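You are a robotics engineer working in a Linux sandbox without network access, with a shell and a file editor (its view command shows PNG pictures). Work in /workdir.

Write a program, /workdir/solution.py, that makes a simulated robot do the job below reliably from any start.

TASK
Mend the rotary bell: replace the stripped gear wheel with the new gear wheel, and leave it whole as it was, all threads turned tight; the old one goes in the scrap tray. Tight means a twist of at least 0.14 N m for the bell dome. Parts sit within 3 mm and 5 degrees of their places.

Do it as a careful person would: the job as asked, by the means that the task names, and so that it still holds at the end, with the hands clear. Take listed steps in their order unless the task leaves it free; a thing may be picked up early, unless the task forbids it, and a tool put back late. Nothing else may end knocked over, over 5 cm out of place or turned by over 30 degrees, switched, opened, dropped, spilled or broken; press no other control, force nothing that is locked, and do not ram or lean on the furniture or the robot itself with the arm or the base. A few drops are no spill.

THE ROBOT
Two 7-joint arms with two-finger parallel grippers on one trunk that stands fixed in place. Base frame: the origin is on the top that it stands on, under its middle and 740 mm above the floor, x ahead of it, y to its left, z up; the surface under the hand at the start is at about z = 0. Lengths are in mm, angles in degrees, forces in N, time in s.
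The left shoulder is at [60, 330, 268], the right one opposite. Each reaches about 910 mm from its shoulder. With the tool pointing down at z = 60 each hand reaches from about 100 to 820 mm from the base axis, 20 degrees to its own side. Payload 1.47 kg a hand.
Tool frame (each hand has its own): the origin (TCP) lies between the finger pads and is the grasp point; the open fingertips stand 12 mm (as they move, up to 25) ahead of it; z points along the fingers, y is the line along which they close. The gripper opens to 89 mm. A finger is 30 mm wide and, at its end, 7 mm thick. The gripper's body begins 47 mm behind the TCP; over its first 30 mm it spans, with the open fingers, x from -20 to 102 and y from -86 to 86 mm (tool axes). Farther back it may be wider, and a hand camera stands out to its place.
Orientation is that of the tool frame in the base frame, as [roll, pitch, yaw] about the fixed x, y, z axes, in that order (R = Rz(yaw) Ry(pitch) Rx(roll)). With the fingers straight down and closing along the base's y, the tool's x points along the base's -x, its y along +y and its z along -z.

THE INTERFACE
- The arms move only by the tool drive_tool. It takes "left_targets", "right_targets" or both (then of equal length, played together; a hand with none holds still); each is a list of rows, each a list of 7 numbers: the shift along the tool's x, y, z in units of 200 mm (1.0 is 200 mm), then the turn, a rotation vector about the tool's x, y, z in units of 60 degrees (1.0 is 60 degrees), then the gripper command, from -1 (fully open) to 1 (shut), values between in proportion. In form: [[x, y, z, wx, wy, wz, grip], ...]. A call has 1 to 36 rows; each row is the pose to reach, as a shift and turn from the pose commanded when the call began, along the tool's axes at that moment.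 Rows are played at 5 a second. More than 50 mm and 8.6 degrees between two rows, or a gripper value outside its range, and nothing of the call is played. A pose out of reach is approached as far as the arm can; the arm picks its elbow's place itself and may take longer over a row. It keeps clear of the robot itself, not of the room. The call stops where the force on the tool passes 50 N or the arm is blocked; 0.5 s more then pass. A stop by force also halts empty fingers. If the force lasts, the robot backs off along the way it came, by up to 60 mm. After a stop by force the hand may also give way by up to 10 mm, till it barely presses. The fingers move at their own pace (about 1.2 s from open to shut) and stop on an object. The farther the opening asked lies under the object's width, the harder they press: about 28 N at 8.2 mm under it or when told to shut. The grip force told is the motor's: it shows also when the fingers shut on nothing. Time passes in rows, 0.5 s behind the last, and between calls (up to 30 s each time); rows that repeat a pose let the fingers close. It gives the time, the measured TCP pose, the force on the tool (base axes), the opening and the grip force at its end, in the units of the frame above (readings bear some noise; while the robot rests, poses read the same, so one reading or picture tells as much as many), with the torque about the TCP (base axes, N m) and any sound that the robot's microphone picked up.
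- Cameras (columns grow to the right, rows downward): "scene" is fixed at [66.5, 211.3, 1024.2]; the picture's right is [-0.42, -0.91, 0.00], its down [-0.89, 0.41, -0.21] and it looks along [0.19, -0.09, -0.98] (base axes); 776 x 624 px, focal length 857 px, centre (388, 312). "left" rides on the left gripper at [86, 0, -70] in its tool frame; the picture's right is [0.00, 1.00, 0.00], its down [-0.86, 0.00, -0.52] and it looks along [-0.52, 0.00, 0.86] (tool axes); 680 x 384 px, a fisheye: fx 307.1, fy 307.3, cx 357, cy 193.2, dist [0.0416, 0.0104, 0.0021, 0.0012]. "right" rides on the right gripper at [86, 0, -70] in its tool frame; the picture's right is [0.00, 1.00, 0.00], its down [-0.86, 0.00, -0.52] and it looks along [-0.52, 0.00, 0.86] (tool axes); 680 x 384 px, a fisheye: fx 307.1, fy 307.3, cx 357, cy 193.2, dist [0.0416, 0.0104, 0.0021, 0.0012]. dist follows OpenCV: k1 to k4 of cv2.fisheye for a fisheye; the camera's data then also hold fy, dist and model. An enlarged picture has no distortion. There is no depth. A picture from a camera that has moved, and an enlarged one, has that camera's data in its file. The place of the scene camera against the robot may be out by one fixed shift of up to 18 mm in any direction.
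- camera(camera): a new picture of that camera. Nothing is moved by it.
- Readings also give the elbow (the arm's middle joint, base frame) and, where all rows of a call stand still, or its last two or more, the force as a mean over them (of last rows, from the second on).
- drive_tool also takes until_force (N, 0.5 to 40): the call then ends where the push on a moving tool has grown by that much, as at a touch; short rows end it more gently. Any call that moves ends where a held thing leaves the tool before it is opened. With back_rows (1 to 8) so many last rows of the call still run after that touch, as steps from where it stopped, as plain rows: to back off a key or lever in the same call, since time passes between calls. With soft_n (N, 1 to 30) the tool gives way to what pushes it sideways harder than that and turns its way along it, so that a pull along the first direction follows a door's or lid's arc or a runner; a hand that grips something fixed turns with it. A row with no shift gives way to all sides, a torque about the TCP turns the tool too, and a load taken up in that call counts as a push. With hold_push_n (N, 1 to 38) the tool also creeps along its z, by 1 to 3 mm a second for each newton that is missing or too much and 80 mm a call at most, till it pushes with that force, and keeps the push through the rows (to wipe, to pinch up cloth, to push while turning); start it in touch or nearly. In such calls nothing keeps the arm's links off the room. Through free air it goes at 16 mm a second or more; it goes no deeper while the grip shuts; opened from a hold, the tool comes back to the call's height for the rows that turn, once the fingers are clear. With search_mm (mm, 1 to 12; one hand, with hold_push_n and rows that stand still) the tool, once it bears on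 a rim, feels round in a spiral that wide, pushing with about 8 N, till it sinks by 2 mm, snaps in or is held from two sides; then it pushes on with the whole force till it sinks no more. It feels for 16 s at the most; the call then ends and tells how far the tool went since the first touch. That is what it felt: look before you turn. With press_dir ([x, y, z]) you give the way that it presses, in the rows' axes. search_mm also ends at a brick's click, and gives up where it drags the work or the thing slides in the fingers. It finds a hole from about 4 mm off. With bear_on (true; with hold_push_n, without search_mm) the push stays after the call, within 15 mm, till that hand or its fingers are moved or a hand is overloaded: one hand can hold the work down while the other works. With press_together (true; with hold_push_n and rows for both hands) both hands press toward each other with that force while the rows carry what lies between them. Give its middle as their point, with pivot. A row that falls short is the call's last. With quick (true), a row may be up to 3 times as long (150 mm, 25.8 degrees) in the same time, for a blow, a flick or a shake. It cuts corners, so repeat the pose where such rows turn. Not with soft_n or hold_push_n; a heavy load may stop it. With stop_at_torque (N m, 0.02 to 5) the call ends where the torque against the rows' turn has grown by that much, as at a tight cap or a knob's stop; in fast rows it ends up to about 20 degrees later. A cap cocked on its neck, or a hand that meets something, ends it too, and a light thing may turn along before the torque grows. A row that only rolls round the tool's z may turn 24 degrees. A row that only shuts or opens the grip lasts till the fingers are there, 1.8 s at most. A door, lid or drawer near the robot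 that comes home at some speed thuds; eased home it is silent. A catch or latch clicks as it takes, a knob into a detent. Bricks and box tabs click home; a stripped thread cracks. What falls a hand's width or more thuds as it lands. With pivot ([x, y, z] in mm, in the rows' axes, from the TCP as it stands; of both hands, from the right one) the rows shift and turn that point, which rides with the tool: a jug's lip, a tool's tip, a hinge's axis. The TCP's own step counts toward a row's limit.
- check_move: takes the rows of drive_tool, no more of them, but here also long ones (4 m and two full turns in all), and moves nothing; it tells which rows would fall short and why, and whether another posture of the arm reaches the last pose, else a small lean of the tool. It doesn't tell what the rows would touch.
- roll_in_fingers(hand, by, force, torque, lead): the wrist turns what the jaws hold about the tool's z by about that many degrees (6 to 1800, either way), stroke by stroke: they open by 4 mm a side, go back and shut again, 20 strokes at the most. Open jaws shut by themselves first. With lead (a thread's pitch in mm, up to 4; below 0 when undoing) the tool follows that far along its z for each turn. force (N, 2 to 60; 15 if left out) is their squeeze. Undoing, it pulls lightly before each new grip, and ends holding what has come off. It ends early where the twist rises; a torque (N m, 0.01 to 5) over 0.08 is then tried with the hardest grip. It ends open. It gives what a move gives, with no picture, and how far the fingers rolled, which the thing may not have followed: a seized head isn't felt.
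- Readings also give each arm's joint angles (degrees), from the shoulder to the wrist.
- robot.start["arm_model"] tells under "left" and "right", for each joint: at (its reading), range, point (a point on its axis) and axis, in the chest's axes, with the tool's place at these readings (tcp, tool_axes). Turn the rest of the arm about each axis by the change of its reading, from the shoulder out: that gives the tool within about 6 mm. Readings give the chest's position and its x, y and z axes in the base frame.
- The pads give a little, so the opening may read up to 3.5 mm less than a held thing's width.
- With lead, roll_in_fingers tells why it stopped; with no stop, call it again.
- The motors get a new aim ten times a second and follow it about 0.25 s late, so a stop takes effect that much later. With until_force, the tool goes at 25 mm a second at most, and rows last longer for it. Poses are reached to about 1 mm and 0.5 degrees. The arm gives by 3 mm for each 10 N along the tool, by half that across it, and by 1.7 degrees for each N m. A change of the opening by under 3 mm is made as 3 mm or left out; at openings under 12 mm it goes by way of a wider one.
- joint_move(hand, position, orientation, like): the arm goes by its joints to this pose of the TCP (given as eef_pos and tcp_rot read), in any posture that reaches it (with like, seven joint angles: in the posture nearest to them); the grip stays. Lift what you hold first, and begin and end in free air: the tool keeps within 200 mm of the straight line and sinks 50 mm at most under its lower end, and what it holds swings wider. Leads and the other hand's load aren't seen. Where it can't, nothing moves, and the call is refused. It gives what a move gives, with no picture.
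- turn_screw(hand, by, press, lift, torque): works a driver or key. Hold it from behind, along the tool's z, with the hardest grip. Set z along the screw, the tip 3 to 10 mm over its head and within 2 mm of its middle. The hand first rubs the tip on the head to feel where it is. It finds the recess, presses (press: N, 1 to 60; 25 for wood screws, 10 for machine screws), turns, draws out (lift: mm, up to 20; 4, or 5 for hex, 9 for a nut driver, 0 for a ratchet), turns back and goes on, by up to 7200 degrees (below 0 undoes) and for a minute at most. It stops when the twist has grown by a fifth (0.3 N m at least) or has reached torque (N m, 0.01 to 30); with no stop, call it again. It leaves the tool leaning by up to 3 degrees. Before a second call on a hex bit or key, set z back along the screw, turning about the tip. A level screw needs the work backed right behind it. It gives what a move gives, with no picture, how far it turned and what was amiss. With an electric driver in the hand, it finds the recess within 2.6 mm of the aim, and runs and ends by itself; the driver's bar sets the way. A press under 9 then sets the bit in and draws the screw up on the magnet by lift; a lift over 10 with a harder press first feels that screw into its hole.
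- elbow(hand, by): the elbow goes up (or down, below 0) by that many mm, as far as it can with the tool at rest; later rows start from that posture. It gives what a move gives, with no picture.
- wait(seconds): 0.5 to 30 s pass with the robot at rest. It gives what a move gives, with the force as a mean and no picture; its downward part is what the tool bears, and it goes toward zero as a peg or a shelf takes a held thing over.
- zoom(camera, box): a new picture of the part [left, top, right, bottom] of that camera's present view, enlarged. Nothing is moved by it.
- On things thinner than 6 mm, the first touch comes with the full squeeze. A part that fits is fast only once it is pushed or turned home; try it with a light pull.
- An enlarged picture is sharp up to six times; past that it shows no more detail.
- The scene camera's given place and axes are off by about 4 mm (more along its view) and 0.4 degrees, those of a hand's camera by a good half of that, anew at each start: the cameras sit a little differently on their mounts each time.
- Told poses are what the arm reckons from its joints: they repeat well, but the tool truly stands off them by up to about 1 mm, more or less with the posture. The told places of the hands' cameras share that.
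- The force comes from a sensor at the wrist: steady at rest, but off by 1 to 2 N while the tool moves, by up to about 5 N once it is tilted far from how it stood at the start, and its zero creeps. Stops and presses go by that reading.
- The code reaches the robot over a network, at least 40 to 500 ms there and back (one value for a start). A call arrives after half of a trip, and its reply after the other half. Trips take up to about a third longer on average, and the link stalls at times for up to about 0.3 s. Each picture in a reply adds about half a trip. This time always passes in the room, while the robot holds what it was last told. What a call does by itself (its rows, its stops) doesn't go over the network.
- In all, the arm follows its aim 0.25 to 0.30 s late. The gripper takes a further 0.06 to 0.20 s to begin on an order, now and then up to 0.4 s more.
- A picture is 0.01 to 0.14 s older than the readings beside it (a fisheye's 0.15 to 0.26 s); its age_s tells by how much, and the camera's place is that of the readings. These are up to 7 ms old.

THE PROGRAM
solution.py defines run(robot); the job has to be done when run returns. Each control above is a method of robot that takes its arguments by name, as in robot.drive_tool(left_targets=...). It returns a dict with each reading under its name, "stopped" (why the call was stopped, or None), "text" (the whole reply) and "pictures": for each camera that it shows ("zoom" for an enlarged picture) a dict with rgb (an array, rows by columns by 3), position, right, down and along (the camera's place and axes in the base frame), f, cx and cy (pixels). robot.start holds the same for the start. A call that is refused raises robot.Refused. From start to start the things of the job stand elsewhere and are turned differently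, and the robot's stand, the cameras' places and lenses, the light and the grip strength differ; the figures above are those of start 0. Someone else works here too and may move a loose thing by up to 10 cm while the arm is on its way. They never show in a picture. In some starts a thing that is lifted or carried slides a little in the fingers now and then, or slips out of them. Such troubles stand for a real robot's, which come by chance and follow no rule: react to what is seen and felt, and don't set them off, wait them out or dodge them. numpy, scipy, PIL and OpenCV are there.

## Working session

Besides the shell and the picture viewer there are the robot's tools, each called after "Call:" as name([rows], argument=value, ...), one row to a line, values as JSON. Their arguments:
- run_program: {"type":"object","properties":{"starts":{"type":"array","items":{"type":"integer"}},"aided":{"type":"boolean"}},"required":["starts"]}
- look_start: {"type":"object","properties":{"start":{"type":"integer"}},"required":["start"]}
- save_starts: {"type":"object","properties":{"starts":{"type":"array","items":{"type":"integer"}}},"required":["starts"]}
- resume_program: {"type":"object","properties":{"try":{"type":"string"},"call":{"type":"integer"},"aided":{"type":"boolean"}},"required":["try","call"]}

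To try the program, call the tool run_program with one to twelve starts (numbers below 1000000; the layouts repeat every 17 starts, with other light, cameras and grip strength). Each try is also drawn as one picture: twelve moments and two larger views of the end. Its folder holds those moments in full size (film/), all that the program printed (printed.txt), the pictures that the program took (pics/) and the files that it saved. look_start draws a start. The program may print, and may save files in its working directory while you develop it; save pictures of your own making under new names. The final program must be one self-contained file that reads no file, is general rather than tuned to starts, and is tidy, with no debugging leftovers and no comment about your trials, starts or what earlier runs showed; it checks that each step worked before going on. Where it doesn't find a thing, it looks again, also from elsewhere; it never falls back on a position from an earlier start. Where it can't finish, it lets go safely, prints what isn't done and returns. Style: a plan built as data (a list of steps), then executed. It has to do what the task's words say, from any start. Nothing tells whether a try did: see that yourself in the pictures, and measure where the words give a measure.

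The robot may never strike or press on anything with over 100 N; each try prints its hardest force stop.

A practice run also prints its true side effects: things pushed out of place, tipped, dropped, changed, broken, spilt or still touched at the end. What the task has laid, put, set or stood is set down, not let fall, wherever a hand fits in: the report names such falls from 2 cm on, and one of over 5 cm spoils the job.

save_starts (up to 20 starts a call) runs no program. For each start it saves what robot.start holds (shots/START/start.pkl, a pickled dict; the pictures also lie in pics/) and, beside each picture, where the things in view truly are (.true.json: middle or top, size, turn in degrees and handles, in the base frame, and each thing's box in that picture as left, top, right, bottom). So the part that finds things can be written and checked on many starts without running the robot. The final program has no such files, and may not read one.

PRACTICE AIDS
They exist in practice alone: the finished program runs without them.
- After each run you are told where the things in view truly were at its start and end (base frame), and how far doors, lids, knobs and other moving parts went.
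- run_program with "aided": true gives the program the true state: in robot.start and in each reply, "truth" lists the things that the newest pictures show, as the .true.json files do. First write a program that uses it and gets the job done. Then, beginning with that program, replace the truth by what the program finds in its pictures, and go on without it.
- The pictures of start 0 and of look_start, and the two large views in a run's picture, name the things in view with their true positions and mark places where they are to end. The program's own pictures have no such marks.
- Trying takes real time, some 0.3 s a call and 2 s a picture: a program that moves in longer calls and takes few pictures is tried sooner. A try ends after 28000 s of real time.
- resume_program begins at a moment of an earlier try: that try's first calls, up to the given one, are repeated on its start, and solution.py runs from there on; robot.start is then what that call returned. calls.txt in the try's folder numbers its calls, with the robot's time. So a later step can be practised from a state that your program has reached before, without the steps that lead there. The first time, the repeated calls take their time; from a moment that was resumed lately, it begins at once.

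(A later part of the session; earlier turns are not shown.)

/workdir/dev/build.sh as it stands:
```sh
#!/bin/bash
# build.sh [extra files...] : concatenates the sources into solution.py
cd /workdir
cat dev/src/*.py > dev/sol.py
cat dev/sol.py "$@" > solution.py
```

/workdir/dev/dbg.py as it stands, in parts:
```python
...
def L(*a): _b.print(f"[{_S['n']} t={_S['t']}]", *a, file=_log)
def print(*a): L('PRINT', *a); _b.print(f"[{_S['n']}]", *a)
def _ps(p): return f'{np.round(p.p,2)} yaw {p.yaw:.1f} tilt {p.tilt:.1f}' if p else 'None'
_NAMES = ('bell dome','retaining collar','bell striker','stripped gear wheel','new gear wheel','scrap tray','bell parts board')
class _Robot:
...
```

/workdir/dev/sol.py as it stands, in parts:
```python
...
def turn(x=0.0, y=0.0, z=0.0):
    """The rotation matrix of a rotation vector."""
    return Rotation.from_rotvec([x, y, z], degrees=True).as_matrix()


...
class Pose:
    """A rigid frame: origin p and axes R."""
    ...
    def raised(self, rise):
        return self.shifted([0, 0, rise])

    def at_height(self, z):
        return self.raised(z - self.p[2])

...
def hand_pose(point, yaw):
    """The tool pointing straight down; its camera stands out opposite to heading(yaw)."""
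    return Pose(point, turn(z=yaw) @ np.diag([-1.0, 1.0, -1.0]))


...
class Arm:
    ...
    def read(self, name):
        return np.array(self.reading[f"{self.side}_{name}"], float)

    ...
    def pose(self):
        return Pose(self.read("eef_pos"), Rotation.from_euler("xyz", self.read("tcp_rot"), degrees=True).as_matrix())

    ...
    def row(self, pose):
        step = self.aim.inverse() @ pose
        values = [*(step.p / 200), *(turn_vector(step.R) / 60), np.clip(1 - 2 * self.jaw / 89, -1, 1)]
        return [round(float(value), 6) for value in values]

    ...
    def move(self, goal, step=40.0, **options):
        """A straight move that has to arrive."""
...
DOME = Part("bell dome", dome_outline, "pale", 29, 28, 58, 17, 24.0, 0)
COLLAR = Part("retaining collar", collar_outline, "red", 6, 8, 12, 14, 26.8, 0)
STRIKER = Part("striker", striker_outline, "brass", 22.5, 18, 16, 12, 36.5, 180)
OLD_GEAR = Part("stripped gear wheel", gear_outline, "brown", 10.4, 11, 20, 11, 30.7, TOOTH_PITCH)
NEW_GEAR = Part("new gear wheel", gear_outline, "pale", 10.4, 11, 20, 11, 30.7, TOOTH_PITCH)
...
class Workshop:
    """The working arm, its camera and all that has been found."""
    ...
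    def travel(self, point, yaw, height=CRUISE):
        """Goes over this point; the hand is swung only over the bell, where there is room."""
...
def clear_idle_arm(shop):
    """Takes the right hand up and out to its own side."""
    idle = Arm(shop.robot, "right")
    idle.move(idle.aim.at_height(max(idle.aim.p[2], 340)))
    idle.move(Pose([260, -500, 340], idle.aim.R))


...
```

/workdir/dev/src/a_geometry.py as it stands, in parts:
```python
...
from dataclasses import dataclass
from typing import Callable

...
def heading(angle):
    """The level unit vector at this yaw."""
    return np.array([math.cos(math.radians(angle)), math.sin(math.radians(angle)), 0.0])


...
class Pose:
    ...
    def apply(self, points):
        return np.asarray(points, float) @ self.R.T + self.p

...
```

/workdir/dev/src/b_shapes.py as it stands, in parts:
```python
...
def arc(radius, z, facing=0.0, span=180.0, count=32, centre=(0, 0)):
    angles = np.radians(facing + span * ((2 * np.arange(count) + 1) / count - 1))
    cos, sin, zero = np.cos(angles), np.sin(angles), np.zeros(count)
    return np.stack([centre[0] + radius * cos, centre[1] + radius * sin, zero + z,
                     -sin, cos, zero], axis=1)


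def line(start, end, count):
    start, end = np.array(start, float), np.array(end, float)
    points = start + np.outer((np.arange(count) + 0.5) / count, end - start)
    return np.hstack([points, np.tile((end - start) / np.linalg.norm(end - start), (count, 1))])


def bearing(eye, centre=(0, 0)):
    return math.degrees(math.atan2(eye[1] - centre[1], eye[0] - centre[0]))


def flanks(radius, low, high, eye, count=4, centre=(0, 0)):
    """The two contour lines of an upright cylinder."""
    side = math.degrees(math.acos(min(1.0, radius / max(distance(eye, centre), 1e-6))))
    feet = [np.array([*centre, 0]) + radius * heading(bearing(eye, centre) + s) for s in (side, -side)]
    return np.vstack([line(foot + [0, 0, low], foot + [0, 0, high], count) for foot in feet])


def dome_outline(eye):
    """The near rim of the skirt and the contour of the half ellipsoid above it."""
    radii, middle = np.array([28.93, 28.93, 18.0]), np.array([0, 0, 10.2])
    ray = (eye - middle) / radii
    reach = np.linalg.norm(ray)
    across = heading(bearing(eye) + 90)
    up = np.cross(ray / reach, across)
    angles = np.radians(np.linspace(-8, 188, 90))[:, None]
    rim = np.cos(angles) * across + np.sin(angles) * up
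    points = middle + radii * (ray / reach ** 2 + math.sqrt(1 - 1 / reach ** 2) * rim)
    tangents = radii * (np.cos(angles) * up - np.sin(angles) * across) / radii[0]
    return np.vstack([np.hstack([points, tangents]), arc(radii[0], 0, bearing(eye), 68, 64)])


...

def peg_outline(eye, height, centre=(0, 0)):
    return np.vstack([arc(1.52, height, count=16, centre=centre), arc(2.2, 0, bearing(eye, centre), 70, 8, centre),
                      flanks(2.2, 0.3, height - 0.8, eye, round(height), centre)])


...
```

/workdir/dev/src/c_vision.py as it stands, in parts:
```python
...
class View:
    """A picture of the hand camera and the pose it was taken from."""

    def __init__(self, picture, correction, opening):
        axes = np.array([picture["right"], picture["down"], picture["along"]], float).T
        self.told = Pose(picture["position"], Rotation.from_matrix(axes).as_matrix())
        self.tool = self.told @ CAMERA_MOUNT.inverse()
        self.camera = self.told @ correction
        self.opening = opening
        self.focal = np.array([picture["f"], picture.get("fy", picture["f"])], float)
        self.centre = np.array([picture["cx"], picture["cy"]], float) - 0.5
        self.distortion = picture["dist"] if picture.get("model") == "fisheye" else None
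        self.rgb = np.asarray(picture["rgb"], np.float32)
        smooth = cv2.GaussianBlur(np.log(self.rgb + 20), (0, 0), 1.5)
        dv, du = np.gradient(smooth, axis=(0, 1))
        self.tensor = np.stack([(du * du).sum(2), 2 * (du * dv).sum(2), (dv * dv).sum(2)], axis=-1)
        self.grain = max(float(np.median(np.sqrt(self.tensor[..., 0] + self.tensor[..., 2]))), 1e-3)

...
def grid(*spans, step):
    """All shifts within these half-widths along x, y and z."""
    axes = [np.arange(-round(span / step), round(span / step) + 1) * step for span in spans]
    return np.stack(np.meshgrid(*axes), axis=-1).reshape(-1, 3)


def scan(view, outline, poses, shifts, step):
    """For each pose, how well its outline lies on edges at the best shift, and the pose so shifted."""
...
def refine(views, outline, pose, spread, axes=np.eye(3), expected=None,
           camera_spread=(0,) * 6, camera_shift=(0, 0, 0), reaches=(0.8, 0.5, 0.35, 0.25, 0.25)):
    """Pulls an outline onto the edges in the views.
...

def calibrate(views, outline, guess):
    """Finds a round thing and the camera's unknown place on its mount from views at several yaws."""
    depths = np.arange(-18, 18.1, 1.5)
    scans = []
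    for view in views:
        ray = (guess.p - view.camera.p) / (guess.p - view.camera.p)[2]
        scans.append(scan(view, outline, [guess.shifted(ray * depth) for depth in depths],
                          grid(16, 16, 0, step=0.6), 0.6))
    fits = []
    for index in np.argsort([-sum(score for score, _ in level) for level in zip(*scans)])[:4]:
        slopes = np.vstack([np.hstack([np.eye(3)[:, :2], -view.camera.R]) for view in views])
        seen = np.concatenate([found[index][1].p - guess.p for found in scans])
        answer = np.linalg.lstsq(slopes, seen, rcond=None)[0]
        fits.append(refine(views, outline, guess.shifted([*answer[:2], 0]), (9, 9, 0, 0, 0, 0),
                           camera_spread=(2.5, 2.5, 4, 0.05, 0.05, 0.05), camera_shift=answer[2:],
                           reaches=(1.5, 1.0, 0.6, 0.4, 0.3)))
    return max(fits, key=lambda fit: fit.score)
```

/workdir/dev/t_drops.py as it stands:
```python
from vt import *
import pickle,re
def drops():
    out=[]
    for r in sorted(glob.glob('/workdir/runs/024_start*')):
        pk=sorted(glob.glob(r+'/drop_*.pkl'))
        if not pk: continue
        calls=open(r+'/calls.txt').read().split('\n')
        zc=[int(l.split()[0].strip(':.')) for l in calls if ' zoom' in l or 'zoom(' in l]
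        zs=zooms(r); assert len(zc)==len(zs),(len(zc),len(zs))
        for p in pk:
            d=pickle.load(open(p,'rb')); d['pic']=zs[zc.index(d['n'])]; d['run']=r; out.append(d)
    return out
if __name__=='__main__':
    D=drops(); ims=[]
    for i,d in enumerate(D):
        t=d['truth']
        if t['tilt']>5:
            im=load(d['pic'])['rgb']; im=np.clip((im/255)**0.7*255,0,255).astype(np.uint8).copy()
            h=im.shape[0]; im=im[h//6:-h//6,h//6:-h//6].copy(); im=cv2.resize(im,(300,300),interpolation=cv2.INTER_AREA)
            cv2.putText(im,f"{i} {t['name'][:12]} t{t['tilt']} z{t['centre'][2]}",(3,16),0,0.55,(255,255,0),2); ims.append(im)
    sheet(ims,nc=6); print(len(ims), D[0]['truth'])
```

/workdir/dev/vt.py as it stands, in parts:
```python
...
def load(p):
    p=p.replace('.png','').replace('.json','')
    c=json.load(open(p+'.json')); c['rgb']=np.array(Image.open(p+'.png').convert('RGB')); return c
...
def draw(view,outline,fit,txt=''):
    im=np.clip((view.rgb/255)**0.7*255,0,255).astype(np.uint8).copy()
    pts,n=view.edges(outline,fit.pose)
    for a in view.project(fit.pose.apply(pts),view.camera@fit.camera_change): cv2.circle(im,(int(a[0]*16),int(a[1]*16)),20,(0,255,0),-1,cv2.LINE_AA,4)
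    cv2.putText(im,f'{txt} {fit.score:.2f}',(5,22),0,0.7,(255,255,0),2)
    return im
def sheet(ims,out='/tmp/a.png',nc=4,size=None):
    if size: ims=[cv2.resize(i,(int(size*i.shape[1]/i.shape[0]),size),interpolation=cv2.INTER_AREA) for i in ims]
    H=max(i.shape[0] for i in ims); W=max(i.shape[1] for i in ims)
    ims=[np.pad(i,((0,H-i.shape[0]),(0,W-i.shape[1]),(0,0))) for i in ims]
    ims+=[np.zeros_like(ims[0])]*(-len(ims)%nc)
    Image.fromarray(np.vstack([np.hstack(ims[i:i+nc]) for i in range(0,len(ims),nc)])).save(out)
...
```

View /tmp/a.png

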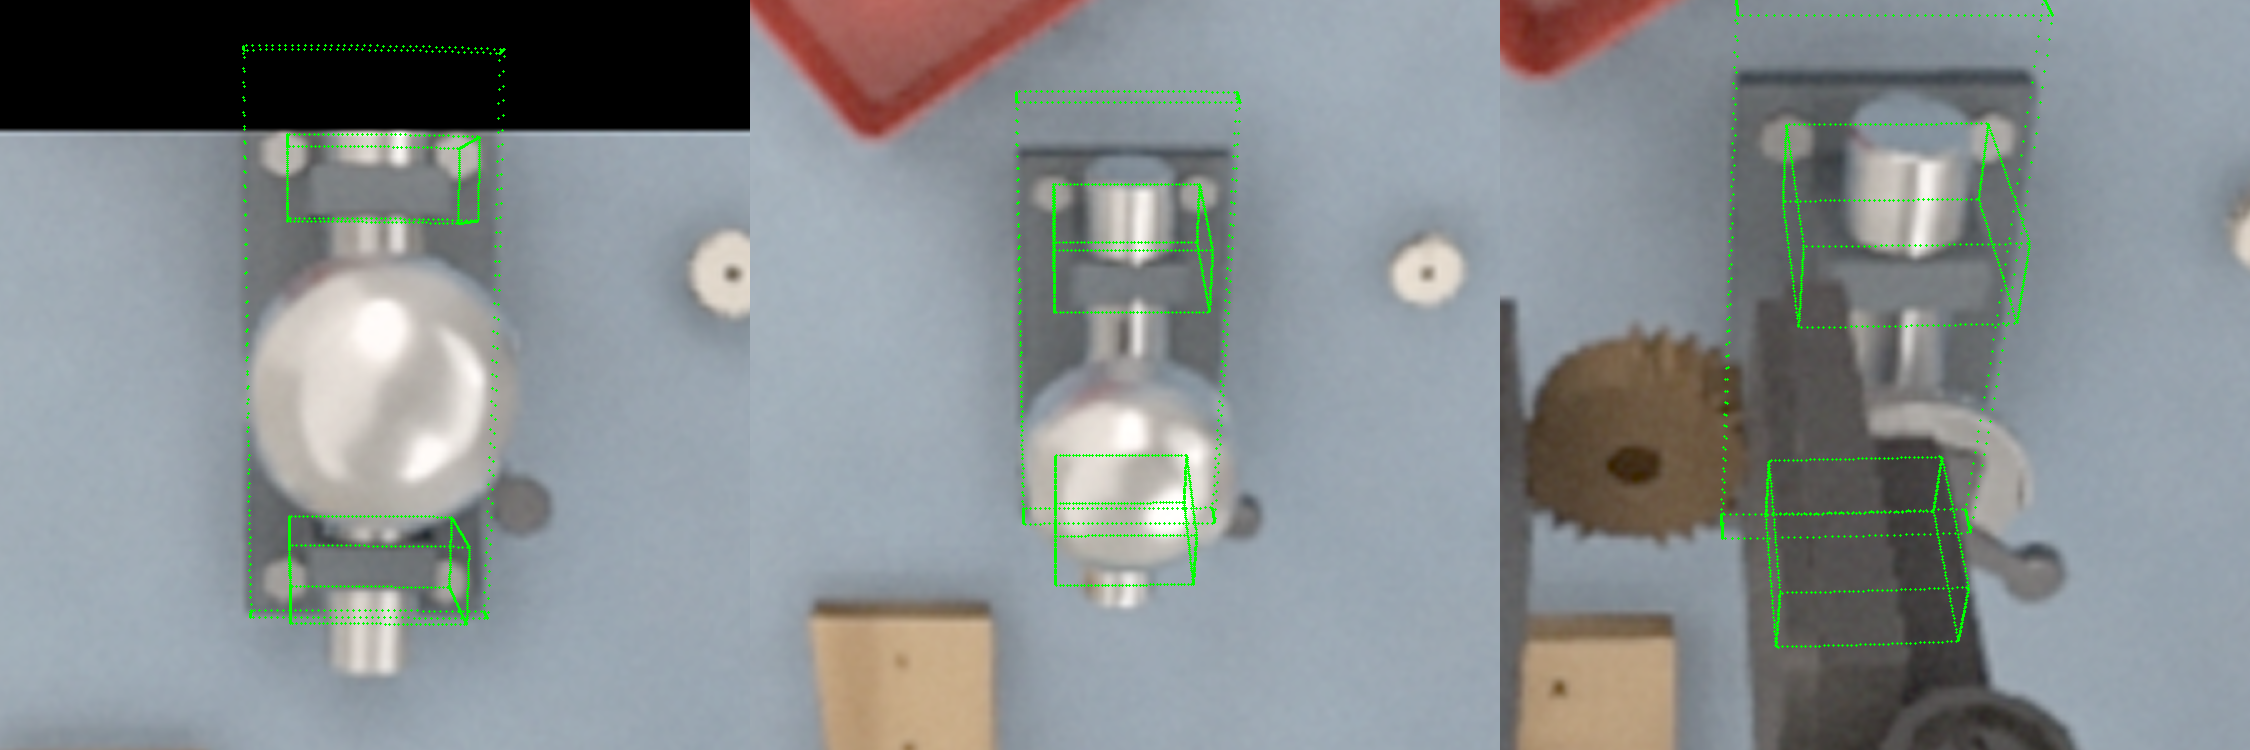

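```bash
cd /workdir; cat > dev/x_reach.py <<'E'

def _run(robot):
    shop = Workshop(robot); arm = shop.arm
    clear_idle_arm(shop)
    arm.move(arm.aim.at_height(320)); arm.move(Pose([320, 330, 320], arm.aim.R))
    shop.travel((290, 130), 90, 200)
    raw = robot._r
    yaws = (0, 45, 90, 135, 180, 225, 270, 315)
    first = True
    for x in (170, 230, 290, 400):
        for y in (-150, -50, 50, 150, 250, 350, 450):
            out = ''
            for yaw in yaws:
                roll = [0, 0, float(arm.yaw - yaw) / 60]
                over = hand_pose([x, y, 150], yaw)
                tip = hand_pose([x, y, 0], yaw) @ Pose(R=turn(y=63)) @ Pose([15, 0, -25])
                r0 = arm.row(over); rows = [[0, 0, 0, *roll, r0[6]], [*r0[:3], *roll, r0[6]], arm.row(tip.raised(100)), arm.row(tip)]
                t = raw.check_move(left_targets=rows)['text']
                ok = 'every row is in reach' in t
                out += ' ok  ' if ok else ' --  '
                L(x, y, yaw, t.replace('\n', ' ')[:420])
            _b.print(x, y, out)
E
dev/build.sh dev/dbg.py dev/x_reach.py
```

```text
(no output)
```

Call:
run_program(starts=[0], aided=true)

```text
start 0: the program ran to its end; ended at 33 s after 232 calls; force stops 0; side effects: none; picture: runs/026_start0/film.png
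truly, at the start (base frame, mm): new gear wheel middle [189.0, 12.0, 6.0], turned -35.0 degrees; bell dome middle [318.0, 120.0, 74.0], turned -90.0 degrees; bell scrap top [278.0, -78.0, 4.0], turned 83.0 degrees; bell parts board middle [388.0, 290.0, 10.0], turned -90.0 degrees; bell leaflet middle [584.0, 202.0, 133.0], turned -100.0 degrees; scrap tray middle [278.0, -78.0, 13.0], turned 83.0 degrees; thumb lever middle [296.0, 136.0, 56.0], turned to -0.0 degrees (shut 0.0, open 24.0); blue plug middle [387.0, -188.0, 6.0], turned 90.0 degrees; blue plug middle [387.0, -252.0, 6.0], turned 90.0 degrees; blue lead middle [288.0, -220.0, 3.0]; black plug middle [387.0, -298.0, 6.0], turned 90.0 degrees; pedal ball race middle [328.0, 650.0, 23.0], turned -90.0 degrees; black lead middle [288.0, -330.0, 3.0]; black plug middle [387.0, -362.0, 6.0], turned 90.0 degrees; pedal ball race middle [265.0, 643.0, 23.0], turned -90.0 degrees
truly, at the end (base frame, mm): new gear wheel middle [189.0, 12.0, 6.0], turned -35.0 degrees; bell dome middle [318.0, 120.0, 74.0], turned -90.0 degrees; bell scrap top [278.0, -78.0, 4.0], turned 83.0 degrees; thumb lever middle [296.0, 136.0, 56.0], turned to -0.0 degrees (shut 0.0, open 24.0); bell parts board middle [388.0, 290.0, 10.0], turned -90.0 degrees; scrap tray middle [278.0, -78.0, 13.0], turned 83.0 degrees; bell leaflet middle [584.0, 202.0, 133.0], turned -100.0 degrees; white plug middle [387.0, -407.0, 6.0], turned 90.0 degrees; black lead middle [288.0, -330.0, 3.0]; black plug middle [387.0, -362.0, 6.0], turned 90.0 degrees; blue plug middle [387.0, -188.0, 6.0], turned 90.0 degrees; blue lead middle [288.0, -220.0, 3.0]; black plug middle [387.0, -298.0, 6.0], turned 90.0 degrees; blue plug middle [387.0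, -252.0, 6.0], turned 90.0 degrees
truly, parts that move: thumb lever turns from 0 (shut) to 24 (open) degrees: -0 at the start, -0 to -0 on the way, -0 at the end
170 -150  ok   ok   ok   --   ok   --   --   --  
170 -50  ok   ok   ok   --   --   --   ok   ok  
170 50  ok   ok   --   --   --   ok   ok   ok  
170 150  ok   ok   --   --   ok   --   ok   --  
170 250  ok   --   --   --   --   --   --   --  
170 350  --   --   --   --   --   --   --   --  
170 450  --   --   ok   ok   --   --   --   ok  
230 -150  ok   ok   ok   ok   ok   --   --   --  
230 -50  ok   ok   ok   ok   --   --   ok   ok  
230 50  ok   ok   ok   --   --   ok   ok   ok  
230 150  ok   ok   --   --   ok   ok   ok   ok  
230 250  ok   ok   --   --   --   ok   ok   ok  
230 350  --   ok   ok   --   --   --   ok   ok  
230 450  ok   ok   ok   ok   --   --   ok   ok  
290 -150  ok   ok   ok   ok   ok   --   --   --  
290 -50  ok   ok   ok   ok   ok   ok   --   ok  
290 50  ok   ok   ok   ok   ok   ok   ok   ok  
290 150  ok   ok   ok   --   --   ok   ok   ok  
290 250  ok   ok   ok   --   --   ok   ok   ok  
290 350  ok   ok   ok   ok   --   --   ok   ok  
290 450  ok   ok   ok   ok   --   --   --   ok  
400 -150  --   ok   ok   ok   ok   ok   --   --  
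400 -50  ok   ok   ok   ok   ok   ok   --   --  
400 50  ok   ok   ok   ok   ok   ok   --   ok  
400 150  ok   ok   ok   ok   ok   ok   ok   ok  
400 250  ok   ok   ok   ok   ok   ok   ok   ok  
400 350  ok   ok   ok   ok   --   ok   --   ok  
400 450  ok   ok   ok   ok   ok   ok   --   ok  
calls 8 t 13.3
```

```bash
cd /workdir; grep -E '\] (230 150 90|230 250 90|230 250 135|230 350 0|230 350 90|170 50 90|290 450 270|230 -150 225) ' runs/026_start0/log.txt | cut -c1-460
```

```text
[8 t=13.3] 170 50 90 left hand would fall short: row 3, 4 (row 3: joint 4 at its end (1 is at the shoulder); short by 13.0 mm and 26.0 degrees; no clear posture reaches the last pose from here; it does with the tool turned by [-11.0, 5.0, -9.0] degrees about the base axes)
[8 t=13.3] 230 -150 225 left hand would fall short: row 3, 4 (row 3: the arm would meet the other arm; short by 11.0 mm and 29.0 degrees; no clear posture reaches the last pose from here; it does with the tool turned by [-10.0, -10.0, -27.0] degrees about the base axes)
[8 t=13.3] 230 150 90 left hand would fall short: row 3, 4 (row 3: joint 2, 4 at its end (1 is at the shoulder); short by 11.0 mm and 21.0 degrees; another posture of the arm reaches the last pose)
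[8 t=13.3] 230 250 90 left hand would fall short: row 4 (row 4: the arm would meet the robot's body; short by 42.0 mm and 0.0 degrees; no clear posture reaches the last pose from here; it does with the tool turned by [-11.0, 5.0, -9.0] degrees about the base axes)
[8 t=13.3] 230 250 135 left hand would fall short: row 3, 4 (row 3: joint 2, 4 at its end (1 is at the shoulder); short by 24.0 mm and 48.0 degrees; no clear posture reaches the last pose from here; it does with the tool turned by [8.0, 22.0, -19.0] degrees about the base axes)
[8 t=13.3] 230 350 0 left hand would fall short: row 2 (row 2: the arm would meet the robot's body; short by 12.0 mm and 0.0 degrees; another posture of the arm reaches the last pose)
[8 t=13.3] 230 350 90 every row is in reach
[8 t=13.3] 290 450 270 left hand would fall short: row 3, 4 (row 3: the arm would meet the robot's body; short by 0.0 mm and 5.0 degrees; another posture of the arm reaches the last pose)
```

```bash
cd /workdir/dev; cp -r src old/src_v1; python3 - <<'E'
p='src/b_shapes.py'; s=open(p).read()
a=s.index('def dome_outline'); b=s.index('def peg_outline')
s=s[:a]+'''def slant(eye):
    """The angle between a thing's axis and the line to the eye."""
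    return math.degrees(math.atan2(math.hypot(eye[0], eye[1]), eye[2]))


def dome_outline(eye):
    """The rim of the skirt and the contour of the half ellipsoid above it."""
    radii, middle = np.array([28.93, 28.93, 18.0]), np.array([0, 0, 10.2])
    ray = (eye - middle) / radii
    reach = np.linalg.norm(ray)
    across = heading(bearing(eye) + 90)
    up = np.cross(ray / reach, across)
    angles = np.radians(np.linspace(-8, 188, 90))[:, None]
    rim = np.cos(angles) * across + np.sin(angles) * up
    points = middle + radii * (ray / reach ** 2 + math.sqrt(1 - 1 / reach ** 2) * rim)
    tangents = radii * (np.cos(angles) * up - np.sin(angles) * across) / radii[0]
    return np.vstack([np.hstack([points, tangents]), arc(radii[0], 0, bearing(eye), 68 if eye[2] > 0 else 180, 64)])


def collar_outline(eye):
    near = bearing(eye)
    edges = np.vstack([arc(6.0, 7.57, near + 180, 80, 28), arc(6.0, 0.2, near, 70, 26),
                       arc(3.42, 8.0, near, 110, 22), flanks(6.0, 0.8, 7.4, eye, 4 if slant(eye) < 50 else 12)])
    return edges if eye[2] > 4 else edges * [1, 1, -1, 1, 1, -1] + [0, 0, 8, 0, 0, 0]


def bar_edges(z):
    """The rim of the striker's bar at this height."""
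    edges = []
    for side in (-1, 1):
        edges += [arc(5.5, z, 90 - 90 * side, 90, 12, (17.05 * side, 0)), arc(7.95, z, 90 * side, 42, 8)]
        edges += [line([6.5 * end, 5.5 * side, z], [17 * end, 5.5 * side, z], 8) for end in (-1, 1)]
    return np.vstack(edges)


BAR_TOP, BAR_UNDERSIDE = bar_edges(15.3), bar_edges(11.9)


def striker_outline(eye):
    """Its bar lies along x, with a washer on each end, and stands on a long pinion."""
    near = bearing(eye)
    if slant(eye) < 50:
        edges = [arc(3.0, 15.3, near, 80, 10)]
        for side in (-1, 1):
            centre = (17.05 * side, 0)
            edges += [arc(5.3, 17.0, centre=centre), arc(2.14, 17.0, count=14, centre=centre),
                      arc(7.95, 15.3, 90 * side, 42, 10)]
        return np.vstack(edges)
    face, back = (BAR_TOP, BAR_UNDERSIDE) if eye[2] > 13.5 else (BAR_UNDERSIDE, BAR_TOP)
    edges = [face, back[back[:, 1] * eye[1] > 0], flanks(4.6, 0.5, 8 if eye[2] > 13.5 else 11, eye, 8)]
    return np.vstack(edges + [arc(4.3, 0, near, 70, 10) if slant(eye) < 105 else arc(2.8, 0, count=20)])


TOOTH_PITCH = 360 / 26


def gear_teeth(z):
    edges = []
    for angle in np.arange(26) * TOOTH_PITCH:
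        out, across, level = heading(angle), heading(angle + 90), np.array([0, 0, z])
        edges += [arc(10.37, z, angle, count=1), arc(8.89, z, angle + TOOTH_PITCH / 2, count=1)]
        edges += [line(level + 9.0 * out + 0.71 * side * across, level + 10.0 * out + 0.47 * side * across, 1)
                  for side in (-1, 1)]
    return np.vstack(edges)


GEAR_TOP, GEAR_UNDERSIDE = gear_teeth(11.0), gear_teeth(5.1)


def gear_outline(eye):
    """The toothed wheel, its bore and, seen from the side, the small pinion that it stands on."""
    face, back, end = (GEAR_TOP, GEAR_UNDERSIDE, 11.0) if eye[2] > 8 else (GEAR_UNDERSIDE, GEAR_TOP, 0.0)
    edges = [face, back[back[:, :3] @ heading(bearing(eye)) > 7.5], arc(2.27, end, count=24)]
    if 50 < slant(eye) < 130:
        edges += [flanks(10.1, 5.3, 10.8, eye, 16), flanks(5.2, 0.2, 3, eye, 8), arc(5.0, 0, bearing(eye), 60, 24)]
    return np.vstack(edges)


'''+s[b:]
open(p,'w').write(s)
p='src/c_vision.py'; s=open(p).read()
s=s.replace('''def calibrate(views''','''def triangulate(views, points):
    """The place nearest to the rays from each view's camera through its point."""
    rays = [(point - view.camera.p) / np.linalg.norm(point - view.camera.p) for view, point in zip(views, points)]
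    across = [np.eye(3) - np.outer(ray, ray) for ray in rays]
    return np.linalg.solve(sum(across), sum(plane @ point for plane, point in zip(across, points)))


def match_in_views(views, outline, poses, span):
    """The best fit, at any height and lean, that the views agree on within this span of any of the poses."""
    found = list(zip(*[scan(view, outline, poses, grid(span, span, 0, step=0.8), 0.8) for view in views]))
    found.sort(key=lambda sightings: -sum(score for score, _ in sightings))
    starts = []
    for sightings in found[:10]:
        points = [pose.p for _, pose in sightings]
        starts += [Pose(triangulate(pair, chosen), sightings[0][1].R)
                   for pair, chosen in zip(combinations(views, 2), combinations(points, 2))]
    fits = [refine(views, outline, start, (3, 3, 3, 10, 10, 10), reaches=(1.5, 1.0, 0.6, 0.4)) for start in starts]
    best = max(fits, key=lambda fit: fit.score)
    return refine(views, outline, best.pose, (3, 3, 3, 10, 10, 10))


def calibrate(views''')
open(p,'w').write(s)
p='src/a_geometry.py'; s=open(p).read()
s=s.replace("from typing import Callable","from itertools import combinations\nfrom typing import Callable")
open(p,'w').write(s)
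E
./build.sh dev/dbg.py; cat > t_lying.py <<'E'
from t_drops import *
from multiprocessing import Pool
P={'retaining collar':(COLLAR,4,(90,)),'bell striker':(STRIKER,14,(80,)),'stripped gear wheel':(OLD_GEAR,8,(48,90)),'new gear wheel':(NEW_GEAR,8,(48,90)),'bell dome':(DOME,5,(20,40,62))}
D=drops()
def one(i):
    ds=D[i:i+2]; t=ds[0]['truth']; part,waist,tilts=P[t['name']]
    cal=Pose(*ds[0]['correction']); views=[View(load(d['pic']),cal,d['opening']) for d in ds]
    c=np.array(t['centre'])+[3,-2,2]
    if part is STRIKER: R=[turn(z=y)@turn(x=a) for a in (0,180) for y in range(0,180,5)]+[turn(z=y)@turn(x=80) for y in range(0,360,5)]
    else:
        spins=np.arange(3)*part.period/3 if part.period else [0]
        R=[turn(x=a)@turn(z=s) for a in (0,180) for s in spins]+[turn(z=y)@turn(x=a)@turn(z=s) for a in tilts for y in range(0,360,10) for s in spins]
    poses=[Pose(c,r)@Pose([0,0,-part.height/2]) for r in R]
    t0=time.time(); f=match_in_views(views,part.outline,poses,10)
    mid=f.pose.apply([0,0,part.height/2])
    txt=f"{i} {t['name'][:12]:12s} true tilt {t['tilt']:3d} z {t['centre'][2]} | fit tilt {f.pose.tilt:5.1f} dpos {np.round(mid-t['centre'],1)} score {f.score:.2f} waist z {f.pose.apply([0,0,waist])[2]:.1f} {time.time()-t0:.1f}s"
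    return txt,[draw(v,part.outline,f,str(i)) for v in views],t['tilt']
if __name__=='__main__':
    with Pool(4) as p: R=p.map(one,range(0,len(D),2))
    for r in R: print(r[0])
    cut=lambda im:im[im.shape[0]//7:-im.shape[0]//7,im.shape[0]//7:-im.shape[0]//7]
    sheet([cut(i) for r in R if r[2]>5 for i in r[1]],nc=6,size=300)
E
nproc; OMP_NUM_THREADS=1 python3 t_lying.py
```

```text
2
0 retaining co true tilt   0 z 4.0 | fit tilt   0.9 dpos [ 0.5 -1.  -0. ] score 0.79 waist z 4.0 2.1s
2 bell striker true tilt 180 z 9.0 | fit tilt 179.3 dpos [ 0.4 -0.2 -0.6] score 0.69 waist z 3.4 6.6s
4 stripped gea true tilt  90 z 9.0 | fit tilt  90.3 dpos [ 1.6 -0.5 -0.1] score 0.49 waist z 8.9 11.4s
6 new gear whe true tilt 180 z 6.0 | fit tilt 179.9 dpos [ 1.2 -0.7 -0.1] score 0.91 waist z 3.4 10.8s
8 bell dome    true tilt   0 z 14.0 | fit tilt  24.9 dpos [-1.7  2.4 -3.8] score 0.28 waist z 2.0 6.2s
10 retaining co true tilt   0 z 4.0 | fit tilt   3.6 dpos [-0.9  0.6 -0.4] score 0.60 waist z 3.6 1.6s
12 bell striker true tilt  76 z 11.0 | fit tilt  78.2 dpos [-0.1  0.4 -0.3] score 0.39 waist z 11.7 5.4s
14 stripped gea true tilt  48 z 7.0 | fit tilt  48.5 dpos [-0.9  0.2 -0.3] score 0.47 waist z 8.4 10.4s
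16 new gear whe true tilt 180 z 6.0 | fit tilt 180.0 dpos [-0.9  0.1 -0.9] score 0.71 waist z 2.6 10.4s
18 bell dome    true tilt   0 z 14.0 | fit tilt  13.0 dpos [-2.5  0.2 -4.8] score 0.34 waist z 0.4 4.4s
20 retaining co true tilt   0 z 12.0 | fit tilt  92.7 dpos [0.9 0.2 5.9] score 0.31 waist z 17.9 1.5s
22 bell striker true tilt  90 z 8.0 | fit tilt  83.4 dpos [-0.5  0.6  0.5] score 0.46 waist z 9.1 5.2s
24 stripped gea true tilt   0 z 6.0 | fit tilt   0.8 dpos [-0.2  0.6  0.1] score 0.62 waist z 8.6 9.7s
26 new gear whe true tilt 180 z 6.0 | fit tilt 179.6 dpos [-0.4  0.5  0.6] score 0.72 waist z 4.1 12.6s
28 bell dome    true tilt  63 z 62.0 | fit tilt  62.4 dpos [-0.5 -0.1  0.7] score 0.63 waist z 58.5 4.1s
30 retaining co true tilt  90 z 6.0 | fit tilt  88.2 dpos [-0.4  0.4 -0.6] score 0.71 waist z 5.4 1.5s
32 bell striker true tilt 180 z 9.0 | fit tilt 178.9 dpos [-0.2  0.7 -0.5] score 0.64 waist z 3.5 4.8s
34 stripped gea true tilt  48 z 7.0 | fit tilt  48.5 dpos [-0.8  0.1 -1.3] score 0.51 waist z 7.3 13.4s
36 bell dome    true tilt  59 z 63.0 | fit tilt  27.1 dpos [-3.3 -0.   2.9] score 0.39 waist z 57.9 4.3s
38 retaining co true tilt   0 z 4.0 | fit tilt   0.8 dpos [ 0.2 -0.8 -0.3] score 0.77 waist z 3.7 1.5s
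40 bell striker true tilt  73 z 7.0 | fit tilt  73.4 dpos [-0.1  0.2 -0.6] score 0.61 waist z 7.8 4.9s
42 stripped gea true tilt  48 z 7.0 | fit tilt  48.5 dpos [-0.5 -0.5 -0.2] score 0.43 waist z 8.5 10.9s
44 new gear whe true tilt 180 z 6.0 | fit tilt 179.9 dpos [-0.5  0.1 -0.6] score 0.78 waist z 2.9 10.3s
46 retaining co true tilt   0 z 59.0 | fit tilt   0.2 dpos [ 1.  -0.  -0.3] score 0.69 waist z 58.7 1.5s
48 bell striker true tilt   0 z 9.0 | fit tilt   0.5 dpos [ 0.8 -0.3  0.3] score 0.93 waist z 14.3 3.4s
50 stripped gea true tilt 129 z 11.0 | fit tilt  91.5 dpos [ 4.1  3.  -2.8] score 0.23 waist z 8.1 5.1s
52 new gear whe true tilt   0 z 6.0 | fit tilt   0.3 dpos [ 0.5  0.4 -0.5] score 0.84 waist z 8.0 5.3s
54 bell dome    true tilt  63 z 62.0 | fit tilt  61.6 dpos [0.4 0.1 0.3] score 0.58 waist z 58.0 1.9s
```

View /tmp/a.png

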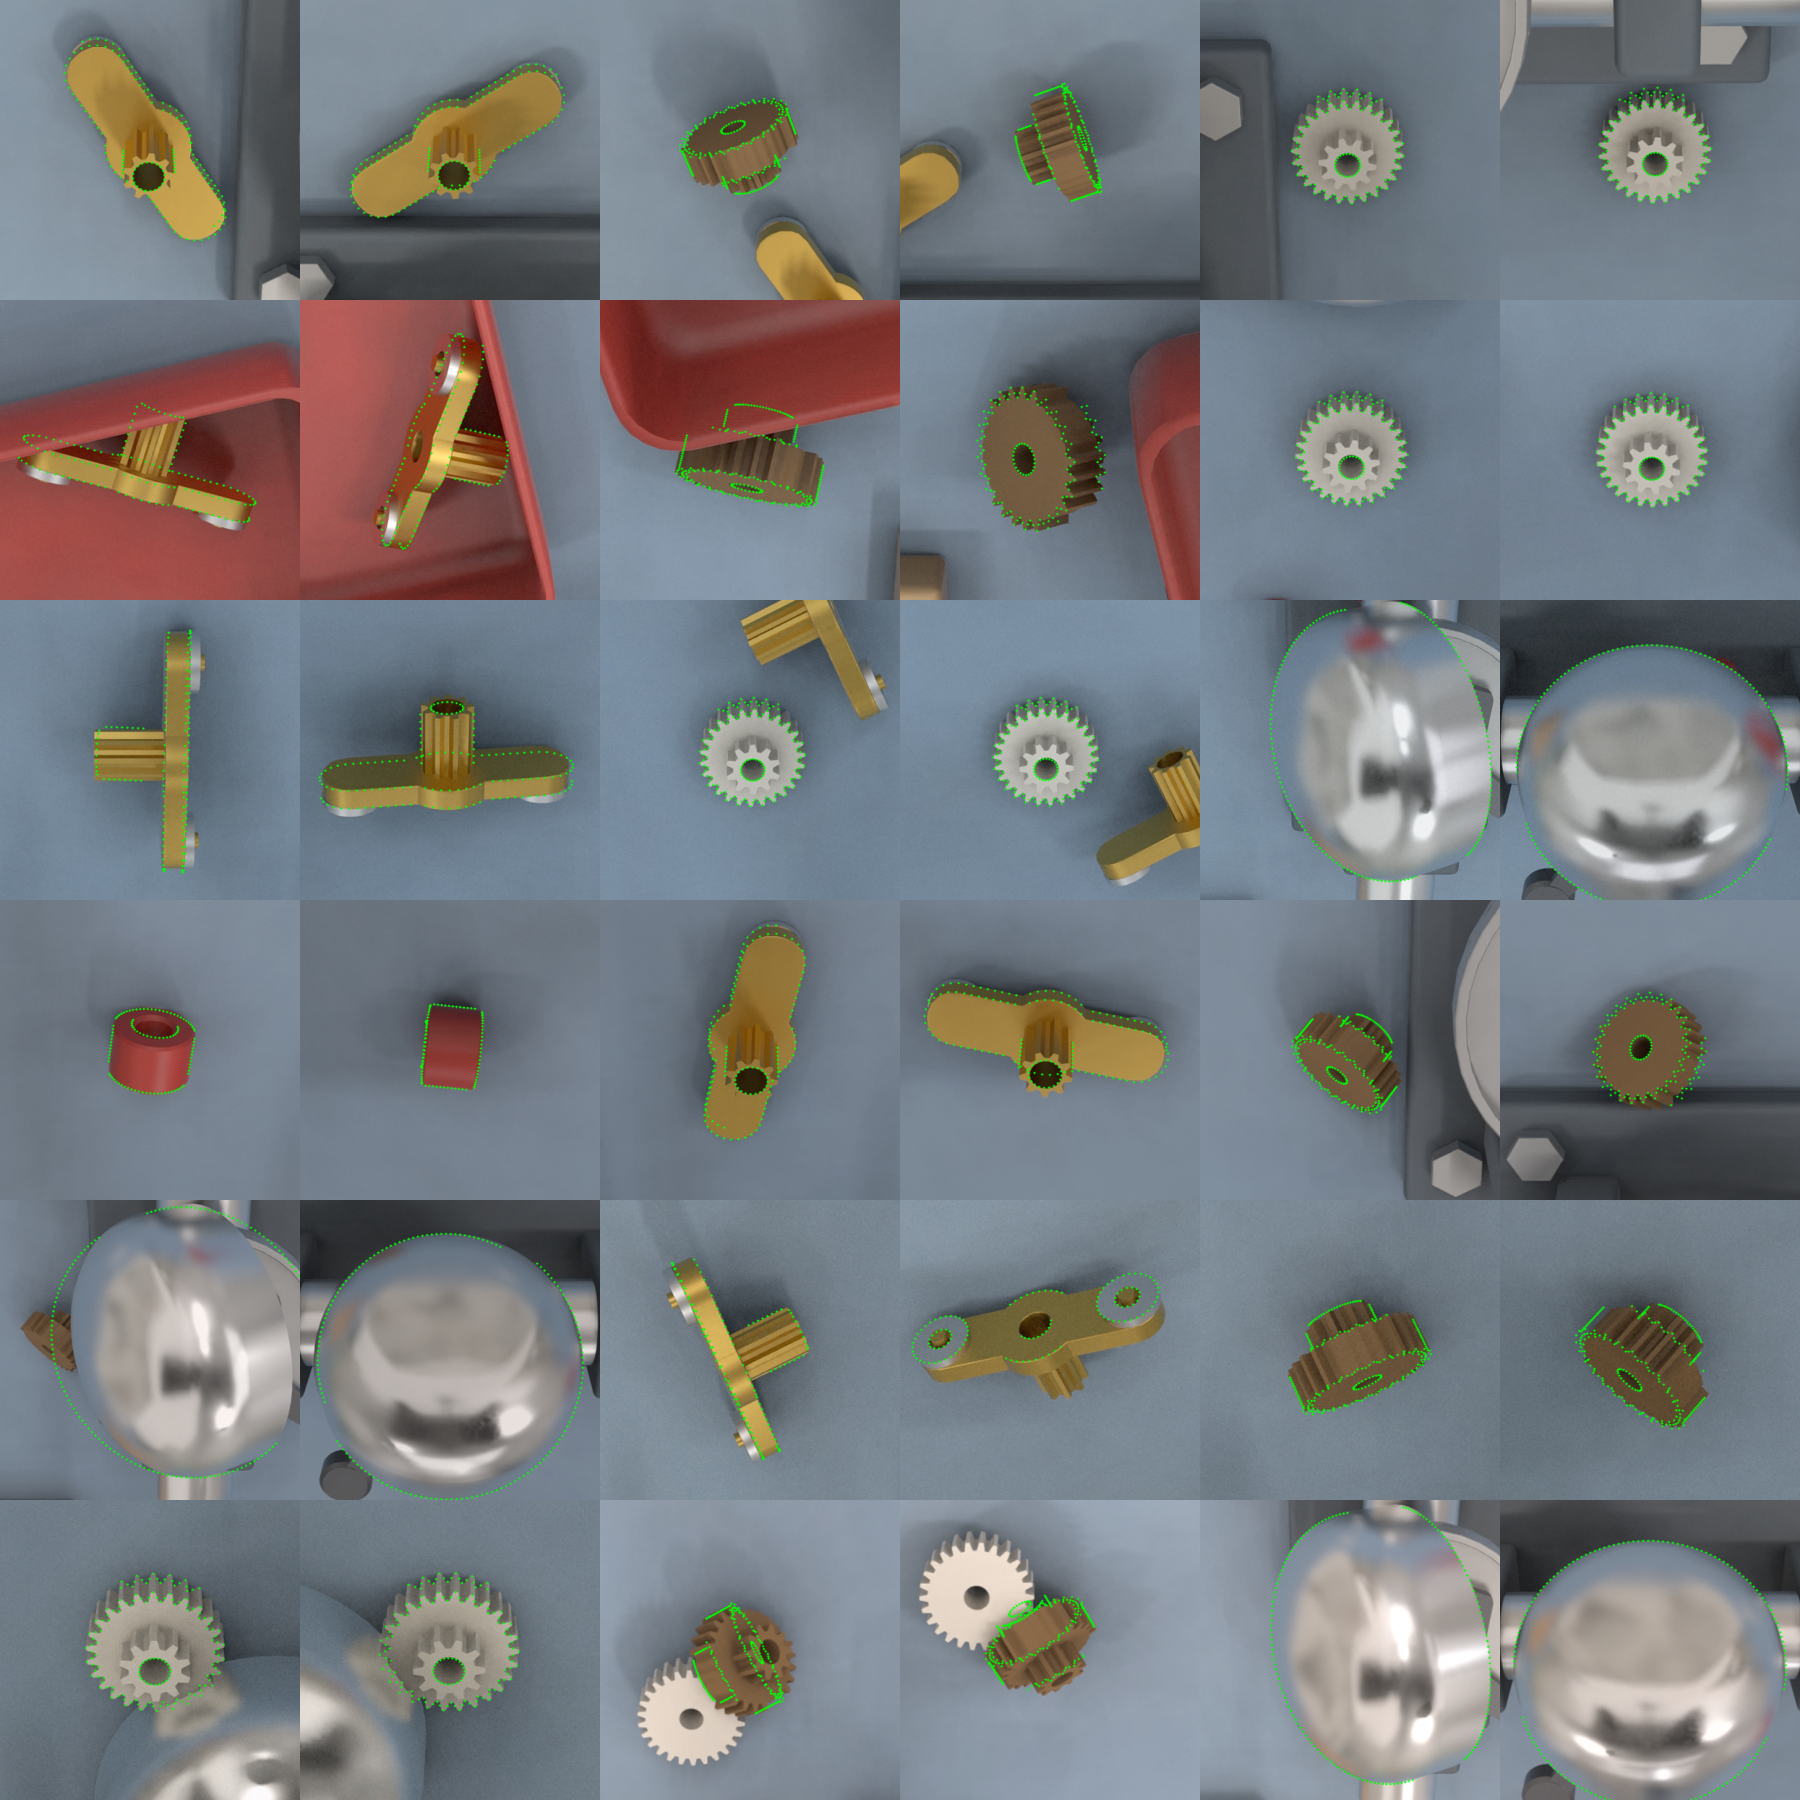

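```bash
cd /workdir/dev; grep -h 'FIT sight\(_on_seat\)\? dome' ../runs/025_*/log.txt | awk '$0 ~ /\] yaw/' | sed -E 's/.*FIT (\S+) dome_outline \[ *\S+ +\S+ +(\S+) *\].*score/\1 \2/' | awk '$2<10{printf "%s ", $3}'; echo; python3 - <<'E'
p='src/c_vision.py'; s=open(p).read()
a=s.index('def match_in_views'); b=s.index('def calibrate')
s=s[:a]+'''def match_in_views(views, outline, poses, span):
    """The best fit, at any height, that the views agree on within this span of any of the poses."""
    found = list(zip(*[scan(view, outline, poses, grid(span, span, 0, step=0.8), 0.8) for view in views]))
    found.sort(key=lambda sightings: -sum(score for score, _ in sightings))
    starts = []
    for sightings in found[:3]:
        points = [pose.p for _, pose in sightings]
        starts += [Pose(triangulate(pair, chosen), sightings[0][1].R)
                   for pair, chosen in zip(combinations(views, 2), combinations(points, 2))]
    spread = (3, 3, 3, 8, 8, 8)
    fits = [refine(views, outline, start, spread, reaches=(1.5, 1.0, 0.6, 0.4)) for start in starts]
    return refine(views, outline, max(fits, key=lambda fit: fit.score).pose, spread)


'''+s[b:]
open(p,'w').write(s)
E
./build.sh dev/dbg.py; cat > t_x.py <<'E'
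from t_drops import *
D=drops()
S=[]
for i in (2,12,22,32,40):
    ds=D[i:i+2]; t=ds[0]['truth']; cal=Pose(*ds[0]['correction']); views=[View(load(d['pic']),cal,d['opening']) for d in ds]
    a=180 if t['tilt']>150 else 80
    poses=[Pose(t['centre'],turn(z=y)@turn(x=a))@Pose([0,0,-9]) for y in range(0,360,5)]
    S.append((views,match_in_views(views,striker_outline,poses,3).pose))
def mk(w,zu,rh,zt,rb):
    def bar(z):
        e=[]
        for side in (-1,1):
            e+=[arc(w,z,90-90*side,90,12,(17.05*side,0)),arc(7.95,z,90*side,42,8)]
            e+=[line([6.5*end,w*side,z],[17*end,w*side,z],8) for end in(-1,1)]
        return np.vstack(e)
    T,U=bar(zt),bar(zu)
    def o(eye):
        if slant(eye)<50: return striker_outline(eye)
        face,back=(T,U) if eye[2]>13.5 else (U,T)
        e=[face,back[back[:,1]*eye[1]>0],flanks(rh,0.5,8 if eye[2]>13.5 else 11,eye,8)]
        return np.vstack(e+[arc(rh-.3,0,bearing(eye),70,10) if slant(eye)<105 else arc(rb,0,count=20)])
    return o
x=[5.5,11.9,4.6,15.3,2.8]
def sc(x): return [refine(v,mk(*x),p,(3,3,3,8,8,8)).score for v,p in S]
for it in range(2):
  for k in range(5):
    c=[]
    for d in (-.6,-.3,-.15,0,.15,.3,.6):
        y=list(x); y[k]+=d; c.append((np.mean(sc(y)),y))
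    x=max(c)[1]
  print(np.round(x,2),np.round(sc(x),2))
E
python3 t_x.py
```

```text
0.58 0.58 0.09 0.63 0.65 0.58 0.65 0.56 0.48 0.56 0.68 0.68 0.65 0.63 0.63 0.57 0.66 0.70 0.63 0.63 0.64 0.62 0.58 0.56 0.53 0.68 0.67 0.56 0.57 0.61 0.55 0.61 0.67 0.58 0.66 0.65 0.64 
[ 5.5  11.6   4.45 15.45  2.8 ] [0.69 0.62 0.62 0.62 0.65]
[ 5.35 11.6   4.45 15.45  2.8 ] [0.72 0.61 0.61 0.65 0.66]
```

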